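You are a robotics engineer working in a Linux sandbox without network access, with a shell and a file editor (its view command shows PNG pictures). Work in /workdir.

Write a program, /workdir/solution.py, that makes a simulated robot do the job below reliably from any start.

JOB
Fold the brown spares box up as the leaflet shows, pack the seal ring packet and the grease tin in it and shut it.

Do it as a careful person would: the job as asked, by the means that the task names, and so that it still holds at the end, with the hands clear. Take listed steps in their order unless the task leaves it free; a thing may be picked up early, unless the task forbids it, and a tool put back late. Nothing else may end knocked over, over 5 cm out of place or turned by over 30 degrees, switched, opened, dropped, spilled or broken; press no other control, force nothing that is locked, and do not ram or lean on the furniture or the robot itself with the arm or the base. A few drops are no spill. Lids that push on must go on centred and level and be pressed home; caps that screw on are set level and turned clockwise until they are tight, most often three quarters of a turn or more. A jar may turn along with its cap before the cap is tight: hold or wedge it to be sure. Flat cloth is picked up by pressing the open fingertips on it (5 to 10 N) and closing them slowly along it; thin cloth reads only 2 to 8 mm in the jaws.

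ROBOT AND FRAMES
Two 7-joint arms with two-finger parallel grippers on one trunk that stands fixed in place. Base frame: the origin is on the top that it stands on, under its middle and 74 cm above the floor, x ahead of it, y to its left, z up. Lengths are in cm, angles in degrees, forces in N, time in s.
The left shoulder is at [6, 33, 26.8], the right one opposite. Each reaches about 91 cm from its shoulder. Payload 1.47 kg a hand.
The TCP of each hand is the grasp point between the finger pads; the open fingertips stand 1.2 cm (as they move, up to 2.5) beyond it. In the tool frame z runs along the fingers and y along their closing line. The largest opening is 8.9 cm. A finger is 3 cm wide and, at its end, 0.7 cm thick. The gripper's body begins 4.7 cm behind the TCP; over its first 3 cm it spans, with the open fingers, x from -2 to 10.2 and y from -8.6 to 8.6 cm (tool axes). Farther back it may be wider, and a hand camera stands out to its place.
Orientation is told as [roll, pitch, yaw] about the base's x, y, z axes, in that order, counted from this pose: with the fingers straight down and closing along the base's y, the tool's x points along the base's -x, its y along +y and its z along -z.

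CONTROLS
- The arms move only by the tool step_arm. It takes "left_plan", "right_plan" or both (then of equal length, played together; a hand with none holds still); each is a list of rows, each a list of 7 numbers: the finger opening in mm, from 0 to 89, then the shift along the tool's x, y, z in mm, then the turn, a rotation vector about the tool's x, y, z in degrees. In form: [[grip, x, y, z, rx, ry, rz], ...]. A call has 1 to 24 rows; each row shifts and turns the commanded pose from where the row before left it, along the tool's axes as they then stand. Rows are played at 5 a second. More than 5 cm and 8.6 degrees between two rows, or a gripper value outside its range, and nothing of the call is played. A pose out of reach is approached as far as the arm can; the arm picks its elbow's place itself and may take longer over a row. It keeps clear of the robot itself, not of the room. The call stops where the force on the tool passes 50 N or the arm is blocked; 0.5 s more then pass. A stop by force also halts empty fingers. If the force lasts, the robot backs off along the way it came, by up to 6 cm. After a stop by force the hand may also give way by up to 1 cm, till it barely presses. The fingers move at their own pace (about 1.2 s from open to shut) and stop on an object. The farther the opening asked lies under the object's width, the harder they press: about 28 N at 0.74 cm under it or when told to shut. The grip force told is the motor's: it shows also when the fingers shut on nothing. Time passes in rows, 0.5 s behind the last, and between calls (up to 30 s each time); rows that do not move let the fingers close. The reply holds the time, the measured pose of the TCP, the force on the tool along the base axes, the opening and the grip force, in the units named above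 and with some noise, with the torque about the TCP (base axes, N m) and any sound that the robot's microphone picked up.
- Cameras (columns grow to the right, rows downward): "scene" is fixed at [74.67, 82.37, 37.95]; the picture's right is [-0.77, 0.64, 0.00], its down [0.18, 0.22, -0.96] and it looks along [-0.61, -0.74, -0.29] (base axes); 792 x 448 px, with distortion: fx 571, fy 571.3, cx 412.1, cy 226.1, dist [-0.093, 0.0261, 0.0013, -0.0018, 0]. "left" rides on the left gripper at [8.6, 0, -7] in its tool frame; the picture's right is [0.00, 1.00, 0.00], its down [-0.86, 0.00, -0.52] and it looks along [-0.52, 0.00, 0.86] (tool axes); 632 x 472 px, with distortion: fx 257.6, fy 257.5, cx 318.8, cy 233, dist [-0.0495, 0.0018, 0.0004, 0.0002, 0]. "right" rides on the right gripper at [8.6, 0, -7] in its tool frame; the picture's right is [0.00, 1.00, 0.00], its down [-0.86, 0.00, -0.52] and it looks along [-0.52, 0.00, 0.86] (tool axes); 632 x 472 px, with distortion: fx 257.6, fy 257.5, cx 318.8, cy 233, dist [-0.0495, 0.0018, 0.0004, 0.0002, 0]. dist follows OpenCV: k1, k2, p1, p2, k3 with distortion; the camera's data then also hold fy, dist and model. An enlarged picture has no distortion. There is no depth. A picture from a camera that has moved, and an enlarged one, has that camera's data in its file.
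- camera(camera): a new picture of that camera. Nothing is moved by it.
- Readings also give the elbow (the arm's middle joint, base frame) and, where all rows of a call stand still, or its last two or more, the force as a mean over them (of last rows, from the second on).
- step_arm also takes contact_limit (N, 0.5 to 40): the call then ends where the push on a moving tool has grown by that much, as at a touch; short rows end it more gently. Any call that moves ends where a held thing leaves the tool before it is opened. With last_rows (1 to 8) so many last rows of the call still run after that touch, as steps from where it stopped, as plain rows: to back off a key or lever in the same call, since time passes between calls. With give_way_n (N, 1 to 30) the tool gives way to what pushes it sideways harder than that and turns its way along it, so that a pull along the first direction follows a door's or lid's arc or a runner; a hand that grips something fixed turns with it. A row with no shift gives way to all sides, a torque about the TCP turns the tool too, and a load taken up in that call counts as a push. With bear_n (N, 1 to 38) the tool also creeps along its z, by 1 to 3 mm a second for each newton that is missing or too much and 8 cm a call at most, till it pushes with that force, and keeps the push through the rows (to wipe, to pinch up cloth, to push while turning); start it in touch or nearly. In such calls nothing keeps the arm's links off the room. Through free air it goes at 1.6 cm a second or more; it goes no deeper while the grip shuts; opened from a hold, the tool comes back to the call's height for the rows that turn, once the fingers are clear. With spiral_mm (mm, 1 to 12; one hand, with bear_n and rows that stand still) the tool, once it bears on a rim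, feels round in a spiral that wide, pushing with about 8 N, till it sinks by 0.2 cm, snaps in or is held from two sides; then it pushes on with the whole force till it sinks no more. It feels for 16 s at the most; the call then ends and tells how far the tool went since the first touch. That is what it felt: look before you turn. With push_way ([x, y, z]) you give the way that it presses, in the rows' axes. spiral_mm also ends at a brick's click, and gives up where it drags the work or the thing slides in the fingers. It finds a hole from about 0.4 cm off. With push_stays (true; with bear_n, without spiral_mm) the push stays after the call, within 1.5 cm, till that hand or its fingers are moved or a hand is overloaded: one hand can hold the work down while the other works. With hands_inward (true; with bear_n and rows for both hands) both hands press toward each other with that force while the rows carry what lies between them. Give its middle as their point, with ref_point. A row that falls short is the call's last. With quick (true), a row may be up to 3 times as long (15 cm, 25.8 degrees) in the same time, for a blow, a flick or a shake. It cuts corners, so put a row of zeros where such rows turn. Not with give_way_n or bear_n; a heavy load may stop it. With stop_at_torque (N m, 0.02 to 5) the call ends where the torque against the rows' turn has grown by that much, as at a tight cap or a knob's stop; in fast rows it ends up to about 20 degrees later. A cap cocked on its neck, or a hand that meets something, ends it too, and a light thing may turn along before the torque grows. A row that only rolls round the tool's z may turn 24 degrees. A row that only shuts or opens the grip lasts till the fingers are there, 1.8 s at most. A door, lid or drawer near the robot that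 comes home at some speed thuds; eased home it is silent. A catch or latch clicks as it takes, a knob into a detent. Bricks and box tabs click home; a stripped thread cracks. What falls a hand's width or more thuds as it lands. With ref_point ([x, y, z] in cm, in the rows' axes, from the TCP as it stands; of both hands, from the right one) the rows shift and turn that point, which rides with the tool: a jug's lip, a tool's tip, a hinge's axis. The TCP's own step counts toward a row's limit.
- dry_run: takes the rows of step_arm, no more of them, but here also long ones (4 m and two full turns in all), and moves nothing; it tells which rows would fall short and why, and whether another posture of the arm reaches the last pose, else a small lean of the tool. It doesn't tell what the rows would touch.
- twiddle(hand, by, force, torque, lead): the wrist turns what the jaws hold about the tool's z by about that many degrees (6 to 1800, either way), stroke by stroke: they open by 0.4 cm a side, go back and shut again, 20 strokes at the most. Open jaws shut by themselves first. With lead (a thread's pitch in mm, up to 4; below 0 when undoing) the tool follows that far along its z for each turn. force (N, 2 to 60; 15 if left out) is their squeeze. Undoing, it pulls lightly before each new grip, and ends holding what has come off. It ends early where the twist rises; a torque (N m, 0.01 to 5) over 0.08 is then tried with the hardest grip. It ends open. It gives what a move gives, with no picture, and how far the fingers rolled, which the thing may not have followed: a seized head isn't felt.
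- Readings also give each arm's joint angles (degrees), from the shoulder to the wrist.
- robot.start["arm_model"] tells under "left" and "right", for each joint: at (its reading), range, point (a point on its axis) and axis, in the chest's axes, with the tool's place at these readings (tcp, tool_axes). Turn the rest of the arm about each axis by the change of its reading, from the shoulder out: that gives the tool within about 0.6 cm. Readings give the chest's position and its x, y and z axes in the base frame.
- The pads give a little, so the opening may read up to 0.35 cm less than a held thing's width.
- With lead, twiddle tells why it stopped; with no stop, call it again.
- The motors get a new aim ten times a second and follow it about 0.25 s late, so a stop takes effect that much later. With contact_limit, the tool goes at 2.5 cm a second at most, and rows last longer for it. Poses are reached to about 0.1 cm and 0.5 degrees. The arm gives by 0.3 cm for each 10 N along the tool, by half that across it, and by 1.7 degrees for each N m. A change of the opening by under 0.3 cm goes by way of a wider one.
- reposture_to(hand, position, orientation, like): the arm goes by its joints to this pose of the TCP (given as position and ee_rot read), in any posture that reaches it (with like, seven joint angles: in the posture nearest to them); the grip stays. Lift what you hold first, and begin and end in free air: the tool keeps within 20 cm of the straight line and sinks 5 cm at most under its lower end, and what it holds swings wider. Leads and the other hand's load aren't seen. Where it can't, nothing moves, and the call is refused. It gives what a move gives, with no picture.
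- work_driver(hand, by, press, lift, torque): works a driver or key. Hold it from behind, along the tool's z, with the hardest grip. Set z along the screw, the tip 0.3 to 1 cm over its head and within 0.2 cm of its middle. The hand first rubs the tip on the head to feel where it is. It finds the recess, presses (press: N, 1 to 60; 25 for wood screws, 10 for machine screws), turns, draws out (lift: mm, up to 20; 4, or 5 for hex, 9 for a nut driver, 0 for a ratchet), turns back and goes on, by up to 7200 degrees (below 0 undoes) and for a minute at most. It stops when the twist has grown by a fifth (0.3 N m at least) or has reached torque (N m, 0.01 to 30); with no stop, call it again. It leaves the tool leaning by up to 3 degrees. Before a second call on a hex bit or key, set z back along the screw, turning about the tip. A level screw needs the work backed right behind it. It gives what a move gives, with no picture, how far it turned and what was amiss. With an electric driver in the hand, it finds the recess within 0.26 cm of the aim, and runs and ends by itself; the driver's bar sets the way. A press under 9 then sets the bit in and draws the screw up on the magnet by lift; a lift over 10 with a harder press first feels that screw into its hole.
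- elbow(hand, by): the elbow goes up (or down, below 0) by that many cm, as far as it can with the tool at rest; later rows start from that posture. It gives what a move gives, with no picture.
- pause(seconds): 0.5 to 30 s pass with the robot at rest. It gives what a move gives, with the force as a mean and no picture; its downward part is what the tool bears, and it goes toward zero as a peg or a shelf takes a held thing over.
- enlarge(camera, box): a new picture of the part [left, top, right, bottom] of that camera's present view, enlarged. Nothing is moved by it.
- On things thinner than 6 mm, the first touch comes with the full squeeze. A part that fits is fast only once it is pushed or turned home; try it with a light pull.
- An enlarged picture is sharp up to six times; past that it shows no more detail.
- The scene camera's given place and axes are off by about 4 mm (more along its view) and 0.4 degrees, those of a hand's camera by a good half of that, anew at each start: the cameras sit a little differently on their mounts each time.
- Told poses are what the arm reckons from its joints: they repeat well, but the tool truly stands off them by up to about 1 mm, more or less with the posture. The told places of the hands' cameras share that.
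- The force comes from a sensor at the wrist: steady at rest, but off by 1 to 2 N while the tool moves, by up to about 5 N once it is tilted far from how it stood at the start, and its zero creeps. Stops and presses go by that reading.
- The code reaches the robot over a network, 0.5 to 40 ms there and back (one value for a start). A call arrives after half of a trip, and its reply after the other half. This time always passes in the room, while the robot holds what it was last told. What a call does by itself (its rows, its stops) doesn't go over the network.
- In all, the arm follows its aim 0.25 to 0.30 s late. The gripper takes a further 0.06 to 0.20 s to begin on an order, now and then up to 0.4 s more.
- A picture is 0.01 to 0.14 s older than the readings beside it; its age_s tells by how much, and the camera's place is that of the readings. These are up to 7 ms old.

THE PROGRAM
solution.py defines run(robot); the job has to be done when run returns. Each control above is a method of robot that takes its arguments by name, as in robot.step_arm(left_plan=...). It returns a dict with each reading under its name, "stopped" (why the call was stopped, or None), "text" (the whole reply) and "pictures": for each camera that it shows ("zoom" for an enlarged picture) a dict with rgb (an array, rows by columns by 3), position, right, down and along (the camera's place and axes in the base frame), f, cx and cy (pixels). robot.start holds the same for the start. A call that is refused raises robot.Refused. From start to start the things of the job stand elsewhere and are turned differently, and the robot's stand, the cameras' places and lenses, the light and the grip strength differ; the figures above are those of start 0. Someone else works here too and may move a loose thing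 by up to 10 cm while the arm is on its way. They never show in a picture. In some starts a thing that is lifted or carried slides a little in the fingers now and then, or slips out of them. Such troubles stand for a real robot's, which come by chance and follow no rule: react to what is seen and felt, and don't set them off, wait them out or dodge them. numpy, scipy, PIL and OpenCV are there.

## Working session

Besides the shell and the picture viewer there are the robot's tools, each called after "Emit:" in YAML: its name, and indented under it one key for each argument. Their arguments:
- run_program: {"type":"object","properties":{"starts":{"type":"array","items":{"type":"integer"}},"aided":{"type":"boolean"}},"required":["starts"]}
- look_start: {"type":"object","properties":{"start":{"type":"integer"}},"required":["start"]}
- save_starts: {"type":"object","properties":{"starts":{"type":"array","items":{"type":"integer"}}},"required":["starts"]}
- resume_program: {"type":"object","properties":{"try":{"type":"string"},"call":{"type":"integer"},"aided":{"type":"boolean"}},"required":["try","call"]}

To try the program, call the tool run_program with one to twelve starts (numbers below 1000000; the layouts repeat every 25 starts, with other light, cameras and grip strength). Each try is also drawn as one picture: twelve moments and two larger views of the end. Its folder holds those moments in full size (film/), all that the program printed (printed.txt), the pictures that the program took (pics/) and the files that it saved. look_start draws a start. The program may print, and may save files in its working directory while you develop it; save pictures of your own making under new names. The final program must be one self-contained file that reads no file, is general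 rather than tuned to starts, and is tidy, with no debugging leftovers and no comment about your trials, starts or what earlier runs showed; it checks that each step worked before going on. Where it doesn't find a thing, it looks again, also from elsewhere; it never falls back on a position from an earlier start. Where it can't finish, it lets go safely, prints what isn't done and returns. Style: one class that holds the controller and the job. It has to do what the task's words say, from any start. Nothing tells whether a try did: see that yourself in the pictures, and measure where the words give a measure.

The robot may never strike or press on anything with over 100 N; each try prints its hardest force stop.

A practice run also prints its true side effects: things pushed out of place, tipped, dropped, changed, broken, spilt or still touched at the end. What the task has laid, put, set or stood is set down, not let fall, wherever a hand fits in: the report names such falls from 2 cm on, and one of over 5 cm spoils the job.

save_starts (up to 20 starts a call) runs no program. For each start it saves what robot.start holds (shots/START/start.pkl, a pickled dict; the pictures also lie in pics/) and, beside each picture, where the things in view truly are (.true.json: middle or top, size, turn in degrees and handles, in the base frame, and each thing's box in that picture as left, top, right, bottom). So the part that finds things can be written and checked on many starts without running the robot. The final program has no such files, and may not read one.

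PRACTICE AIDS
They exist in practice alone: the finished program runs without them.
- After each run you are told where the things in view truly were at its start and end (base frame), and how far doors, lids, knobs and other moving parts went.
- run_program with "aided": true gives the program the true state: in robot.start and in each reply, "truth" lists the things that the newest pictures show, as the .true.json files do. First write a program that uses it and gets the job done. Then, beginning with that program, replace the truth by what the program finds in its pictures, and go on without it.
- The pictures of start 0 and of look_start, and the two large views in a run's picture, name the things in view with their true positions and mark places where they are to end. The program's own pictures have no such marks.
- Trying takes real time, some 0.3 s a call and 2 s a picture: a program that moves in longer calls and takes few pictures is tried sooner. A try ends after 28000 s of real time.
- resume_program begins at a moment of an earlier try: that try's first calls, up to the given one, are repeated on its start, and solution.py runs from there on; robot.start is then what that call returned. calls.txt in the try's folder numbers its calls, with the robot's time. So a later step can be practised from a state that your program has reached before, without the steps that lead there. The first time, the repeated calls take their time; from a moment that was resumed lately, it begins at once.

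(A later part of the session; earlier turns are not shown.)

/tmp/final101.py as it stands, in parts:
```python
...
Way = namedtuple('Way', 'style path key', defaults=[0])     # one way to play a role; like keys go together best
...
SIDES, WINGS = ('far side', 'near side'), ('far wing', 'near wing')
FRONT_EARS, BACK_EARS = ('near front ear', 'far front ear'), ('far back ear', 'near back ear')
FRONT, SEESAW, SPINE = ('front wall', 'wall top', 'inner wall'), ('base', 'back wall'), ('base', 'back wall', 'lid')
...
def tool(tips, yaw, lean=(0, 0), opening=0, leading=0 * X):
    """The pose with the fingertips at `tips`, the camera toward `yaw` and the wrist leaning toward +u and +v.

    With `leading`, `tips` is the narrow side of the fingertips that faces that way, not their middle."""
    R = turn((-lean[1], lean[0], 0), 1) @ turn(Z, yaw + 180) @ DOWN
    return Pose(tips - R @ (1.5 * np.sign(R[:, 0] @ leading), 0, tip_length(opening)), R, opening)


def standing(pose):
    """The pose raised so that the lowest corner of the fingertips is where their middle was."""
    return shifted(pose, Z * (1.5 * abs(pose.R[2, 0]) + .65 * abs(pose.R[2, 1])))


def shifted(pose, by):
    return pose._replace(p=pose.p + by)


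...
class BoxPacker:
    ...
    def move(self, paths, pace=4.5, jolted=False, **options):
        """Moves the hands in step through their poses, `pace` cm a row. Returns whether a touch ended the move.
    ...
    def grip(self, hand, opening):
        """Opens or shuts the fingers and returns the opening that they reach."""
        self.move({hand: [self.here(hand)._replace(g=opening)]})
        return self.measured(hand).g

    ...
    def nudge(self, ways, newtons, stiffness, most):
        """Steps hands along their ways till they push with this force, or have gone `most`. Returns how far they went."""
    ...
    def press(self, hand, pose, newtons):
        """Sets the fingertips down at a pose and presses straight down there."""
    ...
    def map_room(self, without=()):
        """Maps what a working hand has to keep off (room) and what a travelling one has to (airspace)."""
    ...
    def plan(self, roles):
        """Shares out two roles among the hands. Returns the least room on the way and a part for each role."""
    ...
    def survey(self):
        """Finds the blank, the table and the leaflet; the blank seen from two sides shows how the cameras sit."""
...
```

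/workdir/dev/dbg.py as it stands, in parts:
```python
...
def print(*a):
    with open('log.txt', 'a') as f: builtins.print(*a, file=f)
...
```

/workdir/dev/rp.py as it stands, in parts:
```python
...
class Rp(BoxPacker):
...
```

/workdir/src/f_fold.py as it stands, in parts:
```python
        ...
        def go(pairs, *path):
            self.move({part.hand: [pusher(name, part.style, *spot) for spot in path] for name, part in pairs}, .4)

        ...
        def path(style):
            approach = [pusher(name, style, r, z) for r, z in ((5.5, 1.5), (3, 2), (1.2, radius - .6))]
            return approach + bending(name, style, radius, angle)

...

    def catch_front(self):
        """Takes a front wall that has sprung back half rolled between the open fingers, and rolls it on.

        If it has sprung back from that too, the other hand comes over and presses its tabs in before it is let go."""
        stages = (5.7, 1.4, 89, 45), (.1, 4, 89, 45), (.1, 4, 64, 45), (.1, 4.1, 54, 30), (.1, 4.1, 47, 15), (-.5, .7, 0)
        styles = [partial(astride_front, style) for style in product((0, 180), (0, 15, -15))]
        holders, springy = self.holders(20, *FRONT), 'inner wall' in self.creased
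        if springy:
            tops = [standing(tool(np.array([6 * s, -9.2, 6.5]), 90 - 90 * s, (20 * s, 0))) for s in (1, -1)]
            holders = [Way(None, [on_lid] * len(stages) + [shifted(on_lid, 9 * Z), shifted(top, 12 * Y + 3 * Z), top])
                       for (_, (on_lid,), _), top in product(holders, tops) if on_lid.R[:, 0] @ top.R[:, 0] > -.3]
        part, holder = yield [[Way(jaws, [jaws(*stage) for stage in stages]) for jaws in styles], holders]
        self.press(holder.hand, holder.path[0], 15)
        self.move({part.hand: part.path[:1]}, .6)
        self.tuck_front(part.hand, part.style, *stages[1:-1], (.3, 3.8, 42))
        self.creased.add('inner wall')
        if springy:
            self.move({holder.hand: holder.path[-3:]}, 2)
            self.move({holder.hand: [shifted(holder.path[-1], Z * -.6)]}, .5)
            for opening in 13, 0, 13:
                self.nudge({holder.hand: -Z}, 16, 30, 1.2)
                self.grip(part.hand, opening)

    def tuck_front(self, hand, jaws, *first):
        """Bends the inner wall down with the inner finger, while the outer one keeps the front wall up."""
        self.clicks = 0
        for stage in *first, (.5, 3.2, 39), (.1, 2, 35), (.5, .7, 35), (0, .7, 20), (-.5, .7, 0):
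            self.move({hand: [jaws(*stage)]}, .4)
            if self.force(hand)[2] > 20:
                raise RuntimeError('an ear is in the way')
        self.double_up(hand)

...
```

Emit:
resume_program:
  try: "101_start203"
  call: 482
  aided: true

```text
start 203: the program ran to its end; ended at 941 s after 112 calls; force stops 0; side effects: none; picture: runs/106_start203/film.png
truly, at the start (base frame, cm): brown spares box middle [17.4, 13.3, 0.2], turned -10.0 degrees; seal ring packet middle [20.2, -15.1, 0.9], turned -133.0 degrees; brown spares box inside top [17.4, 13.5, 0.3], turned -10.0 degrees; grease tin middle [8.2, -23.6, 0.9], turned 26.0 degrees; brown spares box right side middle [29.0, 11.2, 0.2], turned to 0.0 degrees (shut 90.0, open 0.0); brown spares box right front ear middle [26.8, -0.8, 0.2], turned to -0.0 degrees (shut 90.0, open 0.0); brown spares box right back ear middle [31.2, 23.3, 0.2], turned to 0.0 degrees (shut 90.0, open 0.0); brown spares box front wall middle [15.2, 1.2, 0.2], turned to -0.0 degrees (shut 90.0, open 0.0); brown spares box wall top middle [14.6, -1.7, 0.2], turned to -0.0 degrees (shut 90.0, open 0.0); brown spares box inner wall middle [14.1, -4.6, 0.2], turned to -0.0 degrees (shut 90.0, open 0.0); brown spares box back wall middle [19.6, 25.5, 0.2], turned to -0.0 degrees (shut 90.0, open 0.0); brown spares box right lid wing middle [32.4, 35.5, 0.2], turned to 0.0 degrees (shut 90.0, open 0.0)
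truly, at the end (base frame, cm): brown spares box middle [22.4, 0.6, 0.2], turned 20.0 degrees; seal ring packet middle [25.2, 66.0, 0.9], turned -91.0 degrees; brown spares box inside top [22.4, 0.7, 0.3], turned 20.0 degrees; grease tin middle [8.2, -23.6, 0.9], turned 26.0 degrees; brown spares box wall top middle [25.6, -8.2, 5.5], turned to 80.1 degrees (shut 90.0, open 0.0); brown spares box left front ear middle [19.7, -10.3, 2.9], turned to 89.6 degrees (shut 90.0, open 0.0); brown spares box inner wall middle [25.5, -7.8, 3.0], turned to 99.0 degrees (shut 90.0, open 0.0); brown spares box front wall middle [25.8, -8.5, 2.8], turned to 89.5 degrees (shut 90.0, open 0.0); brown spares box left side middle [13.8, -2.6, 2.8], turned to 88.8 degrees (shut 90.0, open 0.0); brown spares box right front ear middle [31.5, -6.0, 2.9], turned to 89.6 degrees (shut 90.0, open 0.0); brown spares box right lid wing middle [24.1, 27.3, 0.2], turned to 0.3 degrees (shut 90.0, open 0.0); brown spares box right side middle [31.1, 3.8, 2.8], turned to 88.8 degrees (shut 90.0, open 0.0); brown spares box right back ear middle [25.2, 11.3, 2.9], turned to 94.8 degrees (shut 90.0, open 0.0); brown spares box left back ear middle [13.4, 7.0, 2.9], turned to 92.7 degrees (shut 90.0, open 0.0); brown spares box lid middle [14.1, 23.2, 0.2], turned to 0.0 degrees (shut 90.0, open 0.0); brown spares box back wall middle [18.2, 12.2, 0.2], turned to -0.0 degrees (shut 90.0, open 0.0)
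truly, parts that move: brown spares box right side turns from 90 (shut) to 0 (open) degrees: 0 at the start, 0 to 88.8 on the way, 88.8 at the end; brown spares box right front ear turns from 90 (shut) to 0 (open) degrees: -0 at the start, -0 to 90.3 on the way, 89.6 at the end; brown spares box right back ear turns from 90 (shut) to 0 (open) degrees: 0 at the start, 0 to 94.9 on the way, 94.8 at the end; brown spares box front wall turns from 90 (shut) to 0 (open) degrees: -0 at the start, -0 to 90.3 on the way, 89.5 at the end; brown spares box wall top turns from 90 (shut) to 0 (open) degrees: -0 at the start, -0 to 80.1 on the way, 80.1 at the end; brown spares box inner wall turns from 90 (shut) to 0 (open) degrees: -0 at the start, -0 to 115.5 on the way, 99 at the end; brown spares box back wall turns from 90 (shut) to 0 (open) degrees: -0 at the start, -2.3 to 1.2 on the way, -0 at the end; brown spares box right lid wing turns from 90 (shut) to 0 (open) degrees: 0 at the start, 0 to 0.3 on the way, 0.3 at the end
```

```bash
cd /workdir; cp /tmp/final101.py solution.py; cat $(ls -dt runs/*start203 | head -1)/log.txt | cut -c1-150 | head -90
```

```text
ROLL THE FRONT WALL OVER
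  room 0.1 ->  None -0.1 28s
  room -0.1 [('r', ((0, 15),)), ('l', None)]
     . 491 l[-0.3  0.4  2.9]  [0.2 0.1 0.3]
     . 492 l[-0.5  5.7 14.2]  [0.2 0.1 0.3]
     . 493 l[ 0.7  3.1 12.7]  [0.2 0.1 0.3]
     . 494 l[ 0.8  3.  12.9]  [0.2 0.1 0.3]
     . 495 l[-1.9  1.9 14.6]  [0.2 0.1 0.3]
     . 496 l[-1.9  1.8 14.6]  [0.2 0.1 0.3]
     . 497 l[-2.5  1.9 15.2] r[-0.1  0.1 -0.2] g88.8  [0.2 0.1 0.3]
     . 498 l[-1.9  1.9 14.6] r[ 0.4 -2.5  0.4] g88.8 FW=87 fFE=89 [0.2 0.1 0.3]
     . 499 l[-1.5  2.8 15.5] r[-1.2 -1.9  0.3] g64.4  [0.2 0.2 0.3]
     . 500 l[-1.6  2.7 15.1] r[-1.2 -2.5  0.3] g54.8  [0.2 0.2 0.3]
     . 501 l[-1.3  2.8 15.2] r[-0.4 -2.8 -0.3] g47.2  [0.2 0.2 0.3]
     . 502 l[-1.5  2.6 15.6] r[-0.7 -2.1  0.6] g42.2 WT=49 IW=75 [0.2 0.2 0.3]
     . 503 l[-1.5  2.7 15.2] r[0.1 1.  0. ] g38.9 IW=84 [0.2 0.2 0.3]
     . 504 l[-1.4  2.5 15.1] r[ 0.7 -1.3  0. ] g35.6 IW=94 [0.2 0.1 0.3]
     . 505 l[-1.4  2.4 15. ] r[-0.3  1.5  0.1] g35.3 FW=89 WT=53 IW=100 [0.2 0.1 0.3]
     . 506 l[-1.1 -0.  12.9] r[-2.1 -3.4 -0.6] g21.5 WT=57 IW=108 [ 0.2 -0.   0.3]
     . 507 l[-0.4  1.8 14.6] r[-2.  -3.4 -0.9] g9.2 WT=64 IW=115 fS=88 nS=88 [ 0.1  0.  -0.2]
     . 508 l[-0.5  1.9 14.6] r[-1.3 -3.8 -0.6] g9.2  [ 0.1  0.  -0.2]
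     . 509 l[-0.5  1.8 14.5] r[-1.1 -3.9 -0.8] g9.2  [ 0.1  0.  -0.2]
     . 511 l[-0.8 -0.2 -0.7]  [ 0.3  0.1 -0.2]
     . 512 l[-0.6 -0.4  0.7]  [ 0.3  0.1 -0.2]
     . 513 l[-0.3  1.1  8.3] r[-0.5 -1.9 -0.6]  [ 0.3  0.1 -0.2]
     . 514 l[-0.   3.4 13.1] r[-0.8 -2.3 -0.6]  [ 0.2  0.1 -0.2]
     . 515 l[ 0.1  3.9 14.9]  [ 0.2  0.1 -0.2]
     . 516 l[-0.   3.4 14.8]  [ 0.2  0.1 -0.2]
     . 517 l[ 0.6  3.4 16.7] r[ 0.1 -2.2 -0.9]  [ 0.2  0.1 -0.2]
     . 518 l[ 0.9  1.7 15.3] r[-0.3 -1.2 -0.7] g13.2 WT=70 IW=109 [ 0.3  0.1 -0.2]
     . 519 l[ 0.5  2.7 14.7] r[-0.5 -3.  -0.8] g9.2  [ 0.1  0.1 -0.2]
     . 520 l[ 0.5  2.5 14.6] r[-0.5 -3.1 -0.6]  [ 0.1  0.1 -0.2]
     . 521 l[ 0.5  3.4 16.8] r[-0.8 -3.3 -0.7]  [ 0.1  0.1 -0.2]
     . 522 l[ 0.6  1.8 15. ] r[-0.3 -1.2 -0.7] g13.2 WT=76 IW=103 [ 0.1  0.1 -0.2]
  #530 t859 [22.4  0.2 20. ] err [-0.1 -0.1  0.1] FW=90/90 WT=90/76 IW=90/103 fS=88/89 fFE=90/90 fBE=88/95 nS=91/89 nFE=90/90 nBE=88/93 g[-0.4 -0.5]
LOCK THE FRONT WALL
  room 2.8 [('l', None), ('r', None)]
     . 539 l[0.1 0.1 0. ] g9.2  [ 0.1  0.2 -0.1]
     . 540 l[-0.1 -0.2 -0.1] g9.2  [ 0.1  0.2 -0.1]
     . 542 l[-0.2 -0.  -0.3] g34.3  [ 0.1  0.2 -0.1]
     . 543 l[ 0.   0.1 -0.4] g34.3  [ 0.1  0.2 -0.1]
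     . 544 l[ 0.1  0.1 -0.3]  [ 0.1  0.2 -0.1]
     . 545 l[0. 0. 0.]  [ 0.1  0.2 -0.1]
     . 546 l[0.3 0.8 6.7]  [ 0.1  0.2 -0.1]
     . 547 l[-0.3  1.9 10.7] BW=-2 [ 0.1  0.2 -0.1]
     . 548 l[-1.   2.2 12.6]  [ 0.1  0.2 -0.1]
     . 549 l[-0.5  2.2 14.3]  [ 0.1  0.2 -0.1]
     . 550 l[-0.2 -0.   0. ] BW=0 [ 0.1  0.2 -0.1]
     . 551 l[-0.   0.2 -0.2]  [ 0.1  0.2 -0.1]
     . 552 l[-0.1  1.6  5.3]  [ 0.1  0.2 -0.1]
     . 553 l[-0.9  2.6 10.7] BW=-2 [ 0.1  0.2 -0.1]
     . 554 l[-0.2  2.9 14.3]  [ 0.1  0.2 -0.1]
     . 555 l[ 0.   0.1 -0.3] BW=-0 [ 0.1  0.2 -0.1]
     . 556 l[-0.1 -0.3  0. ]  [ 0.1  0.2 -0.1]
     . 557 l[-0.   1.4  6.8]  [ 0.1  0.2 -0.1]
     . 558 l[-0.2  2.6 10.7] BW=-3 [ 0.1  0.2 -0.1]
     . 559 l[ 0.2  2.9 12.4]  [ 0.1  0.2 -0.1]
     . 560 l[ 0.6  2.6 14.1]  [ 0.1  0.2 -0.1]
     . 561 l[ 0.   0.  -0.5] BW=-0 [ 0.1  0.2 -0.1]
  #567 t909 [22.4  0.5 19.9] err [-0.1  0.1 -0. ] 
LOCK THE FRONT WALL
  room 2.8 [('r', None), ('l', None)]
     . 578 r[-0.1  0.1 -0.2] g9.2  [-0.   0.1  0. ]
     . 579 r[ 0.1  0.2 -0.3] g9.2  [0.1 0.2 0.5]
     . 581 r[ 0.1  0.3 -0.5] g34.3  [-0.   0.1  0. ]
     . 582 r[ 0.3  0.1 -0.6] g34.3  [-0.   0.1  0. ]
     . 583 r[ 0.1 -0.  -0.6]  [-0.   0.1  0. ]
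     . 584 r[-0.   0.2 -0.3]  [-0.   0.1  0. ]
     . 585 r[-0.9 -1.2  9.4]  [-0.   0.1  0. ]
     . 586 r[-1.3 -1.2 11.8]  [-0.   0.1  0. ]
    heard: click, click
     . 587 r[-0.6 -0.5 14.6] WT=80 IW=99 [-0.   0.1  0. ]
     . 588 r[ 0.1 -0.  -0.6]  [-0.   0.1  0. ]
  #594 t940 [22.3  0.6 19.9] err [-0. -0. -0.] WT=90/80 IW=90/99
END t940 real 185 cpu 36
```

```bash
cd /workdir && cp src/f_fold.py /tmp/f_two.py && head -12 dev/rp.py | cut -c1-160; cat > /tmp/t9.py <<'E'
import sys,time; sys.path.insert(0,'/workdir/dev')
from rp import *
b=Rp('101_start203'); b.survey()
b.place=np.array([22.4,.2,20.1]); b.angle.update({n:88. for n in SIDES+FRONT_EARS+BACK_EARS}); b.angle.update(zip(FRONT,(50,50,80)))
b.creased=set(SIDES+FRONT_EARS+BACK_EARS)|{'wall top','inner wall'}; b.squared=True; b.items['seal ring packet']=np.array([25.2,66,89.])
b.map_room()
stages = (5.7, 1.4, 89, 45), (.1, 4, 89, 45), (.1, 4, 64, 45), (.1, 4.1, 54, 30), (.1, 4.1, 47, 15), (-.5, .7, 0)
styles = [partial(astride_front, style) for style in product((0, 180), (0, 15, -15))]
u,lean,lv=map(float,sys.argv[1:])
tops = [standing(tool(np.array([u * s, -9.2, 6.5]), 90 - 90 * s, (lean * s, lv))) for s in (1, -1)]
holders = [Way(None, [on_lid] * len(stages) + [shifted(on_lid, 9 * Z), shifted(top, 12 * Y + 3 * Z), top])
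           for (_, (on_lid,), _), top in product(b.holders(20,*FRONT), tops) if on_lid.R[:, 0] @ top.R[:, 0] > -.3]
t=time.time(); r,p=b.plan([[Way(jaws, [jaws(*stage) for stage in stages]) for jaws in styles], holders])
print(sys.argv[1:],round(r,2),[(x.hand,round(x.room,2)) for x in p],p[0].style.args,p[1].path[-1].p.round(1),round(time.time()-t,1))
E
cat src/*.py > solution.py; for a in "6 20 0" "7.5 20 0" "7.5 28 0" "7.5 20 12" "7.5 10 15"; do OMP_NUM_THREADS=1 timeout 100 python3 /tmp/t9.py $a 2>&1 | tail -1 & done; wait; cp /tmp/final101.py solution.py
```

```text
"""replay vision on a clean run's pictures"""
import sys; sys.path.insert(0,'/workdir/dev')
from hz import *
import vis
def pics_of(run):
    d=glob.glob('/workdir/runs/'+run+'*')[0]
    calls=[int(l.split()[0]) for l in open(d+'/calls.txt') if l.split()[-1]=='camera']
    pics=sorted(glob.glob(d+'/pics/*.png'),key=lambda f:int(re.findall(r'(\d+)_[a-z]+\.png',f)[0]))
    return dict(sorted(zip(calls[::-1],pics[::-1])))
class Rp(BoxPacker):
    def __init__(s,run):
        BoxPacker.__init__(s,SimpleNamespace(start=pickle.load(open('/workdir/shots/0/start.pkl','rb'))))
['7.5', '10', '15'] -0.33 [('right', np.float64(2.8)), ('left', np.float64(-0.33))] ((0, 15),) [-7.9 -8.6  9.2] 4.4
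['7.5', '20', '12'] -0.9 [('right', np.float64(0.85)), ('left', np.float64(-0.68))] ((180, 0),) [ 8.3 -8.7  9.4] 4.2
['7.5', '28', '0'] 0.13 [('right', np.float64(0.85)), ('left', np.float64(0.28))] ((180, 0),) [ 8.6 -9.2  9.3] 4.6
['7.5', '20', '0'] 0.45 [('right', np.float64(2.8)), ('left', np.float64(0.45))] ((0, 15),) [-8.3 -9.2  9.3] 4.1
['6', '20', '0'] 0.12 [('right', np.float64(2.8)), ('left', np.float64(0.45))] ((0, 15),) [-6.8 -9.2  9.3] 4.0
```

```bash
cd /workdir && python3 - <<'E'
p='/workdir/src/f_fold.py'; s=open(p).read()
a=s[s.index("    def catch_front(self):"):s.index("    def tuck_front(")]
b='''    def catch_front(self):
        """Takes a front wall that has sprung back half rolled between the open fingers, and rolls it on.

        If it has sprung back from that too, the other hand comes over and presses its tabs down before it is let go."""
        stages = (5.7, 1.4, 89, 45), (.1, 4, 89, 45), (.1, 4, 64, 45), (.1, 4.1, 54, 30), (.1, 4.1, 47, 15), (-.5, .7, 0)
        styles = [partial(astride_front, style) for style in product((0, 180), (0, 15, -15))]
        holders, springy = self.holders(20, *FRONT), 'inner wall' in self.creased
        if springy:
            tops = [standing(tool(np.array([6.6 * s, -9.2, 6.5]), 90 - 90 * s, (lean * s, 0)))
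                    for s, lean in product((1, -1), (20, 12))]
            holders = [Way(None, way.path * len(stages) + [shifted(way.path[0], 9 * Z), shifted(top, 12 * Y + 3 * Z), top])
                       for way, top in product(holders, tops) if way.path[0].R[:, 0] @ top.R[:, 0] > -.3]
        part, holder = yield [[Way(jaws, [jaws(*stage) for stage in stages]) for jaws in styles], holders]
        self.press(holder.hand, holder.path[0], 15)
        self.move({part.hand: part.path[:1]}, .6)
        self.tuck_front(part.hand, part.style, *stages[1:-1], (.3, 3.8, 42))
        self.creased.add('inner wall')
        if springy:
            self.move({holder.hand: holder.path[-3:]}, 2)
            self.move({holder.hand: [shifted(holder.path[-1], Z * -.6)]}, .5)
            for opening in 13, 0, 13, 0, 13:  # the inner wall sinks a little each time that the pinch is eased
                self.nudge({holder.hand: -Z}, 16, 30, 1.2)
                self.grip(part.hand, opening)

'''
open(p,'w').write(s.replace(a,b))
E
bash dev/mk final; cp solution.py /tmp/final107.py; awk 'length>125' solution.py | wc -l; awk '{if(length>m)m=length}END{print m}' /tmp/final101.py solution.py; bash dev/mk "fold the back wall up" /tmp/s482.st
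```

```text
0
125
```

Emit:
resume_program:
  try: "101_start203"
  call: 482
  aided: true

```text
start 203: the program ran to its end; ended at 945 s after 119 calls; force stops 0; side effects: none; picture: runs/107_start203/film.png
truly, at the start (base frame, cm): brown spares box middle [17.4, 13.3, 0.2], turned -10.0 degrees; seal ring packet middle [20.2, -15.1, 0.9], turned -133.0 degrees; brown spares box inside top [17.4, 13.5, 0.3], turned -10.0 degrees; grease tin middle [8.2, -23.6, 0.9], turned 26.0 degrees; brown spares box right side middle [29.0, 11.2, 0.2], turned to 0.0 degrees (shut 90.0, open 0.0); brown spares box right front ear middle [26.8, -0.8, 0.2], turned to -0.0 degrees (shut 90.0, open 0.0); brown spares box right back ear middle [31.2, 23.3, 0.2], turned to 0.0 degrees (shut 90.0, open 0.0); brown spares box front wall middle [15.2, 1.2, 0.2], turned to -0.0 degrees (shut 90.0, open 0.0); brown spares box wall top middle [14.6, -1.7, 0.2], turned to -0.0 degrees (shut 90.0, open 0.0); brown spares box inner wall middle [14.1, -4.6, 0.2], turned to -0.0 degrees (shut 90.0, open 0.0); brown spares box back wall middle [19.6, 25.5, 0.2], turned to -0.0 degrees (shut 90.0, open 0.0); brown spares box right lid wing middle [32.4, 35.5, 0.2], turned to 0.0 degrees (shut 90.0, open 0.0)
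truly, at the end (base frame, cm): brown spares box middle [22.3, 0.7, 0.2], turned 21.0 degrees; seal ring packet middle [25.2, 66.0, 0.9], turned -91.0 degrees; brown spares box inside top [22.2, 0.9, 0.3], turned 21.0 degrees; grease tin middle [8.2, -23.6, 0.9], turned 26.0 degrees; brown spares box wall top middle [25.6, -8.0, 5.5], turned to 79.7 degrees (shut 90.0, open 0.0); brown spares box left front ear middle [19.7, -10.2, 2.9], turned to 89.6 degrees (shut 90.0, open 0.0); brown spares box inner wall middle [25.5, -7.7, 3.0], turned to 99.4 degrees (shut 90.0, open 0.0); brown spares box front wall middle [25.7, -8.3, 2.8], turned to 89.6 degrees (shut 90.0, open 0.0); brown spares box left side middle [13.7, -2.5, 2.8], turned to 88.8 degrees (shut 90.0, open 0.0); brown spares box right front ear middle [31.5, -5.8, 2.9], turned to 89.6 degrees (shut 90.0, open 0.0); brown spares box right lid wing middle [23.8, 27.4, 0.2], turned to 0.3 degrees (shut 90.0, open 0.0); brown spares box right side middle [30.9, 4.0, 2.8], turned to 88.8 degrees (shut 90.0, open 0.0); brown spares box right back ear middle [25.0, 11.4, 2.9], turned to 94.7 degrees (shut 90.0, open 0.0); brown spares box left back ear middle [13.2, 7.1, 2.9], turned to 92.7 degrees (shut 90.0, open 0.0); brown spares box lid middle [13.8, 23.3, 0.2], turned to 0.0 degrees (shut 90.0, open 0.0); brown spares box back wall middle [18.0, 12.3, 0.2], turned to -0.0 degrees (shut 90.0, open 0.0)
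truly, parts that move: brown spares box right side turns from 90 (shut) to 0 (open) degrees: 0 at the start, 0 to 88.8 on the way, 88.8 at the end; brown spares box right front ear turns from 90 (shut) to 0 (open) degrees: -0 at the start, -0 to 90.7 on the way, 89.6 at the end; brown spares box right back ear turns from 90 (shut) to 0 (open) degrees: 0 at the start, 0 to 94.9 on the way, 94.7 at the end; brown spares box front wall turns from 90 (shut) to 0 (open) degrees: -0 at the start, -0 to 90.5 on the way, 89.6 at the end; brown spares box wall top turns from 90 (shut) to 0 (open) degrees: -0 at the start, -0 to 80 on the way, 79.7 at the end; brown spares box inner wall turns from 90 (shut) to 0 (open) degrees: -0 at the start, -0 to 115.2 on the way, 99.4 at the end; brown spares box back wall turns from 90 (shut) to 0 (open) degrees: -0 at the start, -2.4 to 1.3 on the way, -0 at the end; brown spares box right lid wing turns from 90 (shut) to 0 (open) degrees: 0 at the start, 0 to 0.3 on the way, 0.3 at the end
```

```bash
cd /workdir; cp /tmp/final107.py solution.py; cat $(ls -dt runs/*start203 | head -1)/log.txt | cut -c1-150 | grep -v "^     \. [0-9]* [^=]*$" | head -60
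```

```text
ROLL THE FRONT WALL OVER
  room 0.5 ->  None 0.6 48s
  room 0.6 [('r', ((0, 15),)), ('l', None)]
     . 498 l[-1.5  0.9 15.1] r[ 0.4 -1.9  0.1] g88.8 FW=85 fFE=89 [0.1 0.1 0.3]
     . 502 l[-1.3  1.5 15.1] r[ 0.6 -0.5  0.5] g42.2 WT=48 IW=75 [0.1 0.2 0.3]
     . 503 l[-1.1  1.7 15.4] r[-0.3  0.7 -0.2] g39.6 FW=88 IW=88 [0.1 0.2 0.3]
     . 504 l[-1.   1.7 15.4] r[0.4 0.1 0.5] g34.6 WT=52 IW=93 [0.1 0.2 0.3]
     . 505 l[-0.9  1.8 15.2] r[0.  1.6 0.3] g35.3 IW=101 [0.1 0.2 0.3]
     . 506 l[-1.1 -0.8 13.6] r[-2.2 -2.  -0.8] g21.5 WT=58 IW=108 [ 0.1 -0.1 -0.2]
     . 507 l[-0.2  0.5 14.3] r[ 0.2 -3.7 -0.8] g9.2 FW=90 WT=65 IW=115 fS=88 nS=88 [0.2 0.1 0.3]
     . 516 l[ 0.8  2.1 13.8] r[-0.1 -0.9 -1. ] g13.2 WT=70 IW=109 BW=-2 [ 0.1  0.  -0.2]
     . 519 l[ 0.9  4.  16.8] r[-0.1 -3.1 -0.7] g9.6 WT=72 [-0.   0.1  0.3]
     . 520 l[ 0.5  1.7 13.2] r[-0.3 -1.  -0.7] g13.2 WT=79 IW=100 [ 0.1 -0.   0.3]
  #533 t862 [22.4  0.2 20.8] err [ 0.  -0.   0.3] FW=89/90 WT=90/79 IW=90/100 fS=90/89 fFE=90/90 fBE=88/95 nS=89/89 nFE=90/90 nBE=88/93 g[-0.3 -0.4]
LOCK THE FRONT WALL
  room 2.8 [('l', None), ('r', None)]
     . 550 l[-0.9  2.5 11.6] BW=-2 [-0.1  0.2 -0.3]
     . 553 l[-0.5  2.9 15.6] BW=-4 [-0.1  0.1 -0.3]
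     . 554 l[0.4 0.1 0.1] BW=-0 [-0.1  0.2 -0.3]
     . 557 l[ 0.8  2.6 11.8] BW=-4 [-0.1  0.2 -0.3]
     . 562 l[-0.   0.4 -0.1] BW=0 [-0.1  0.2 -0.1]
     . 564 l[-0.2  2.1  7.7] BW=-2 [-0.1  0.2 -0.1]
     . 566 l[-0.9  3.1 13.7] BW=-4 [-0.   0.1 -0.3]
     . 569 l[0.5 0.1 0.1] BW=-0 [-0.   0.2 -0.3]
  #575 t915 [22.3  0.5 20.5] err [-0.   0.   0.1] 
LOCK THE FRONT WALL
  room 2.8 [('r', None), ('l', None)]
     . 587 r[-0.3  0.1 -0.3] g34.3 WT=77 [-0.1  0.2 -0.1]
    heard: click, click
     . 592 r[-4.4 -0.9 13.3] WT=80 [-0.1  0.3 -0.1]
  #601 t945 [22.3  0.6 20.5] err [ 0.1 -0.1  0.1] 
END t945 real 235 cpu 57
```

```bash
cd /workdir && bash dev/mk final && cmp solution.py /tmp/final107.py && rm -rf /tmp/src107 && cp -r src /tmp/src107 && diff /tmp/final101.py solution.py | wc -l; grep -n "truth\|open(\|pickle\|UNTIL" solution.py | grep -v "lay_open\|lies_open"
```

```text
24
```

Emit:
run_program:
  starts: [203,220,222,223,225,226,227,229,231,235,237,241]

```text
start 203: the program ran to its end; ended at 1315 s after 760 calls; force stops 0; side effects: none; picture: runs/108_start203/film.png
truly, at the start (base frame, cm): brown spares box middle [17.4, 13.3, 0.2], turned -10.0 degrees; seal ring packet middle [20.2, -15.1, 0.9], turned -133.0 degrees; brown spares box inside top [17.4, 13.5, 0.3], turned -10.0 degrees; grease tin middle [8.2, -23.6, 0.9], turned 26.0 degrees; brown spares box right side middle [29.0, 11.2, 0.2], turned to 0.0 degrees (shut 90.0, open 0.0); brown spares box right front ear middle [26.8, -0.8, 0.2], turned to -0.0 degrees (shut 90.0, open 0.0); brown spares box right back ear middle [31.2, 23.3, 0.2], turned to 0.0 degrees (shut 90.0, open 0.0); brown spares box front wall middle [15.2, 1.2, 0.2], turned to -0.0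 degrees (shut 90.0, open 0.0); brown spares box wall top middle [14.6, -1.7, 0.2], turned to -0.0 degrees (shut 90.0, open 0.0); brown spares box inner wall middle [14.1, -4.6, 0.2], turned to -0.0 degrees (shut 90.0, open 0.0); brown spares box back wall middle [19.6, 25.5, 0.2], turned to -0.0 degrees (shut 90.0, open 0.0); brown spares box right lid wing middle [32.4, 35.5, 0.2], turned to 0.0 degrees (shut 90.0, open 0.0)
truly, at the end (base frame, cm): brown spares box inside top [24.5, -5.9, 0.3], turned -18.0 degrees; brown spares box wall top middle [21.5, -14.9, 5.5], turned to 80.8 degrees (shut 90.0, open 0.0); brown spares box lid middle [24.7, -5.4, 5.1], turned to 94.2 degrees (shut 90.0, open 0.0); brown spares box left lid wing middle [16.5, -3.0, 3.0], turned to 94.0 degrees (shut 90.0, open 0.0); brown spares box left side middle [15.7, -3.2, 2.8], turned to 89.6 degrees (shut 90.0, open 0.0); brown spares box inner wall middle [21.6, -14.6, 3.0], turned to 98.3 degrees (shut 90.0, open 0.0); brown spares box front wall middle [21.4, -15.3, 2.8], turned to 89.5 degrees (shut 90.0, open 0.0); brown spares box lid flap middle [21.8, -14.1, 2.6], turned to 85.6 degrees (shut 90.0, open 0.0); brown spares box back wall middle [27.5, 3.2, 2.8], turned to 87.8 degrees (shut 90.0, open 0.0); brown spares box right lid wing middle [32.8, -8.4, 3.0], turned to 90.1 degrees (shut 90.0, open 0.0); brown spares box right side middle [33.1, -8.9, 2.8], turned to 89.8 degrees (shut 90.0, open 0.0)
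truly, parts that move: brown spares box right side turns from 90 (shut) to 0 (open) degrees: 0 at the start, 0 to 143.7 on the way, 89.8 at the end; brown spares box right front ear turns from 90 (shut) to 0 (open) degrees: -0 at the start, -20.6 to 148.5 on the way, 89.6 at the end; brown spares box right back ear turns from 90 (shut) to 0 (open) degrees: 0 at the start, -20.5 to 165.9 on the way, 90.3 at the end; brown spares box front wall turns from 90 (shut) to 0 (open) degrees: -0 at the start, -0 to 90.5 on the way, 89.5 at the end; brown spares box wall top turns from 90 (shut) to 0 (open) degrees: -0 at the start, -0 to 97 on the way, 80.8 at the end; brown spares box inner wall turns from 90 (shut) to 0 (open) degrees: -0 at the start, -0 to 108.9 on the way, 98.3 at the end; brown spares box back wall turns from 90 (shut) to 0 (open) degrees: -0 at the start, -1.8 to 90.6 on the way, 87.8 at the end; brown spares box right lid wing turns from 90 (shut) to 0 (open) degrees: 0 at the start, 0 to 161.3 on the way, 90.1 at the end
The box is folded, packed and shut.

start 220: the program ran to its end; ended at 1233 s after 680 calls; force stops 0; side effects: none; picture: runs/108_start220/film.png
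truly, at the start (base frame, cm): brown spares box middle [19.4, -10.0, 0.2], turned -2.0 degrees; seal ring packet middle [18.4, -51.5, 0.9], turned 145.0 degrees; brown spares box inside top [19.4, -9.9, 0.3], turned -2.0 degrees; grease tin middle [25.7, -36.9, 0.9], turned 155.0 degrees; brown spares box right back ear middle [31.7, 1.8, 0.2], turned to 0.0 degrees (shut 90.0, open 0.0); brown spares box right side middle [31.2, -10.5, 0.2], turned to 0.0 degrees (shut 90.0, open 0.0); brown spares box right lid wing middle [31.1, 14.0, 0.2], turned to 0.0 degrees (shut 90.0, open 0.0); brown spares box right front ear middle [30.8, -22.7, 0.2], turned to -0.0 degrees (shut 90.0, open 0.0); brown spares box back wall middle [19.9, 2.3, 0.2], turned to -0.0 degrees (shut 90.0, open 0.0); brown spares box lid middle [20.3, 14.1, 0.2], turned to 0.0 degrees (shut 90.0, open 0.0); parts bin middle [-19.0, -91.0, 6.3], turned 90.0 degrees; marker pen middle [-15.0, -54.0, 0.9], turned 110.0 degrees; brown spares box front wall middle [19.0, -22.4, 0.2], turned to -0.0 degrees (shut 90.0, open 0.0)
truly, at the end (base frame, cm): brown spares box inside top [25.2, -6.2, 0.3], turned 1.0 degrees; brown spares box wall top middle [25.5, -15.7, 5.5], turned to 80.8 degrees (shut 90.0, open 0.0); brown spares box lid middle [25.2, -5.7, 5.3], turned to 92.8 degrees (shut 90.0, open 0.0); brown spares box lid flap middle [25.4, -14.9, 3.0], turned to 87.1 degrees (shut 90.0, open 0.0); brown spares box inner wall middle [25.5, -15.4, 3.0], turned to 98.4 degrees (shut 90.0, open 0.0); brown spares box front wall middle [25.5, -16.1, 2.8], turned to 89.5 degrees (shut 90.0, open 0.0); brown spares box left lid wing middle [16.7, -6.2, 3.2], turned to 94.6 degrees (shut 90.0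, open 0.0); brown spares box left side middle [16.1, -6.6, 2.8], turned to 89.6 degrees (shut 90.0, open 0.0); brown spares box right lid wing middle [33.9, -5.8, 3.2], turned to 89.9 degrees (shut 90.0, open 0.0); brown spares box right side middle [34.4, -6.2, 2.8], turned to 89.7 degrees (shut 90.0, open 0.0); brown spares box back wall middle [25.0, 3.4, 2.8], turned to 88.0 degrees (shut 90.0, open 0.0)
truly, parts that move: brown spares box right back ear turns from 90 (shut) to 0 (open) degrees: 0 at the start, -21.5 to 166.9 on the way, 92.7 at the end; brown spares box right side turns from 90 (shut) to 0 (open) degrees: 0 at the start, 0 to 144 on the way, 89.7 at the end; brown spares box right lid wing turns from 90 (shut) to 0 (open) degrees: 0 at the start, 0 to 160 on the way, 89.9 at the end; brown spares box right front ear turns from 90 (shut) to 0 (open) degrees: -0 at the start, -21.5 to 150.2 on the way, 89.6 at the end; brown spares box back wall turns from 90 (shut) to 0 (open) degrees: -0 at the start, -2.4 to 90.6 on the way, 88 at the end; brown spares box lid turns from 90 (shut) to 0 (open) degrees: 0 at the start, -3.1 to 92.8 on the way, 92.8 at the end; brown spares box front wall turns from 90 (shut) to 0 (open) degrees: -0 at the start, -0 to 90.6 on the way, 89.5 at the end; brown spares box lid flap turns from 90 (shut) to 0 (open) degrees: 0 at the start, 0 to 131.6 on the way, 87.1 at the end
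The box is folded, packed and shut.

start 222: the program ran to its end; ended at 1177 s after 751 calls; force stops 0; side effects: none; picture: runs/108_start222/film.png
truly, at the start (base frame, cm): brown spares box middle [19.3, 12.2, 0.2], turned -4.0 degrees; seal ring packet middle [29.7, -17.1, 0.9], turned -14.0 degrees; brown spares box inside top [19.3, 12.4, 0.3], turned -4.0 degrees; grease tin middle [9.2, -14.9, 0.9], turned 76.0 degrees; brown spares box right back ear middle [32.0, 23.5, 0.2], turned to 0.0 degrees (shut 90.0, open 0.0); brown spares box right side middle [31.1, 11.3, 0.2], turned to 0.0 degrees (shut 90.0, open 0.0); brown spares box right lid wing middle [32.0, 35.8, 0.2], turned to 0.0 degrees (shut 90.0, open 0.0); brown spares box back wall middle [20.3, 24.5, 0.2], turned to -0.0 degrees (shut 90.0, open 0.0); brown spares box right front ear middle [30.1, -0.9, 0.2], turned to -0.0 degrees (shut 90.0, open 0.0); brown spares box lid middle [21.2, 36.3, 0.2], turned to 0.0 degrees (shut 90.0, open 0.0); brown spares box inner wall middle [17.9, -6.0, 0.2], turned to -0.0 degrees (shut 90.0, open 0.0); brown spares box wall top middle [18.1, -3.1, 0.2], turned to -0.0 degrees (shut 90.0, open 0.0); brown spares box front wall middle [18.3, -0.1, 0.2], turned to -0.0 degrees (shut 90.0, open 0.0); brown spares box lid flap middle [22.1, 47.6, 0.2], turned to 0.0 degrees (shut 90.0, open 0.0); brown spares box left back ear middle [8.5, 25.4, 0.2], turned to 0.0 degrees (shut 90.0, open 0.0); brown spares box left lid wing middle [10.5, 37.5, 0.2], turned to 0.0 degrees (shut 90.0, open 0.0)
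truly, at the end (base frame, cm): brown spares box middle [25.2, -3.2, 0.2], turned 1.0 degrees; seal ring packet middle [32.6, -21.2, 0.9], turned 4.0 degrees; brown spares box inside top [25.2, -3.0, 0.3], turned 1.0 degrees; grease tin middle [9.2, -14.9, 0.9], turned 76.0 degrees; brown spares box wall top middle [25.3, -12.5, 5.5], turned to 81.0 degrees (shut 90.0, open 0.0); brown spares box left front ear middle [19.0, -12.6, 2.9], turned to 89.6 degrees (shut 90.0, open 0.0); brown spares box inner wall middle [25.3, -12.2, 2.9], turned to 98.1 degrees (shut 90.0, open 0.0); brown spares box front wall middle [25.3, -12.9, 2.8], turned to 89.5 degrees (shut 90.0, open 0.0); brown spares box left lid wing middle [16.2, 21.2, 2.5], turned to 89.9 degrees (shut 90.0, open 0.0); brown spares box left side middle [16.0, -3.3, 2.8], turned to 88.8 degrees (shut 90.0, open 0.0); brown spares box right front ear middle [31.6, -12.5, 2.8], turned to 89.6 degrees (shut 90.0, open 0.0); brown spares box lid middle [24.9, 20.9, 0.4], turned to -1.7 degrees (shut 90.0, open 0.0); brown spares box lid flap middle [24.8, 30.7, 2.6], turned to 73.5 degrees (shut 90.0, open 0.0); brown spares box left back ear middle [18.8, 6.0, 2.9], turned to 90.8 degrees (shut 90.0, open 0.0); brown spares box right lid wing middle [33.4, 21.4, 2.5], turned to 95.3 degrees (shut 90.0, open 0.0); brown spares box right side middle [34.4, -3.1, 2.8], turned to 89.4 degrees (shut 90.0, open 0.0)
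truly, parts that move: brown spares box right back ear turns from 90 (shut) to 0 (open) degrees: 0 at the start, -20.9 to 169.9 on the way, 95.8 at the end; brown spares box right side turns from 90 (shut) to 0 (open) degrees: 0 at the start, 0 to 143.8 on the way, 89.4 at the end; brown spares box right lid wing turns from 90 (shut) to 0 (open) degrees: 0 at the start, 0 to 161.6 on the way, 95.3 at the end; brown spares box back wall turns from 90 (shut) to 0 (open) degrees: -0 at the start, -2.3 to 90.6 on the way, 2 at the end; brown spares box right front ear turns from 90 (shut) to 0 (open) degrees: -0 at the start, -20.9 to 147 on the way, 89.6 at the end; brown spares box lid turns from 90 (shut) to 0 (open) degrees: 0 at the start, -2.8 to 0.7 on the way, -1.7 at the end; brown spares box inner wall turns from 90 (shut) to 0 (open) degrees: -0 at the start, -0 to 101.9 on the way, 98.1 at the end; brown spares box wall top turns from 90 (shut) to 0 (open) degrees: -0 at the start, -0 to 97.4 on the way, 81 at the end
Trying to move the box: the arms find no way there.
Trying to move the box: the arms find no way there.
Trying to move the box: the arms find no way there.
Trying to move the box: the arms find no way there.
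Trying to move the box: the arms find no way there.
Trying to move the box: the arms find no way there.
Trying to move the box: the arms find no way there.
Trying to move the box: the arms find no way there.
Trying to move the box: the arms find no way there.
Trying to raise the sides: could not move the box.
Trying to pack the seal ring packet: it is nowhere to be seen.
Trying to pack the seal ring packet: it is nowhere to be seen.
Trying to pack the seal ring packet: it is nowhere to be seen.
Trying to pack the seal ring packet: it is nowhere to be seen.
Trying to pack the seal ring packet: it is nowhere to be seen.
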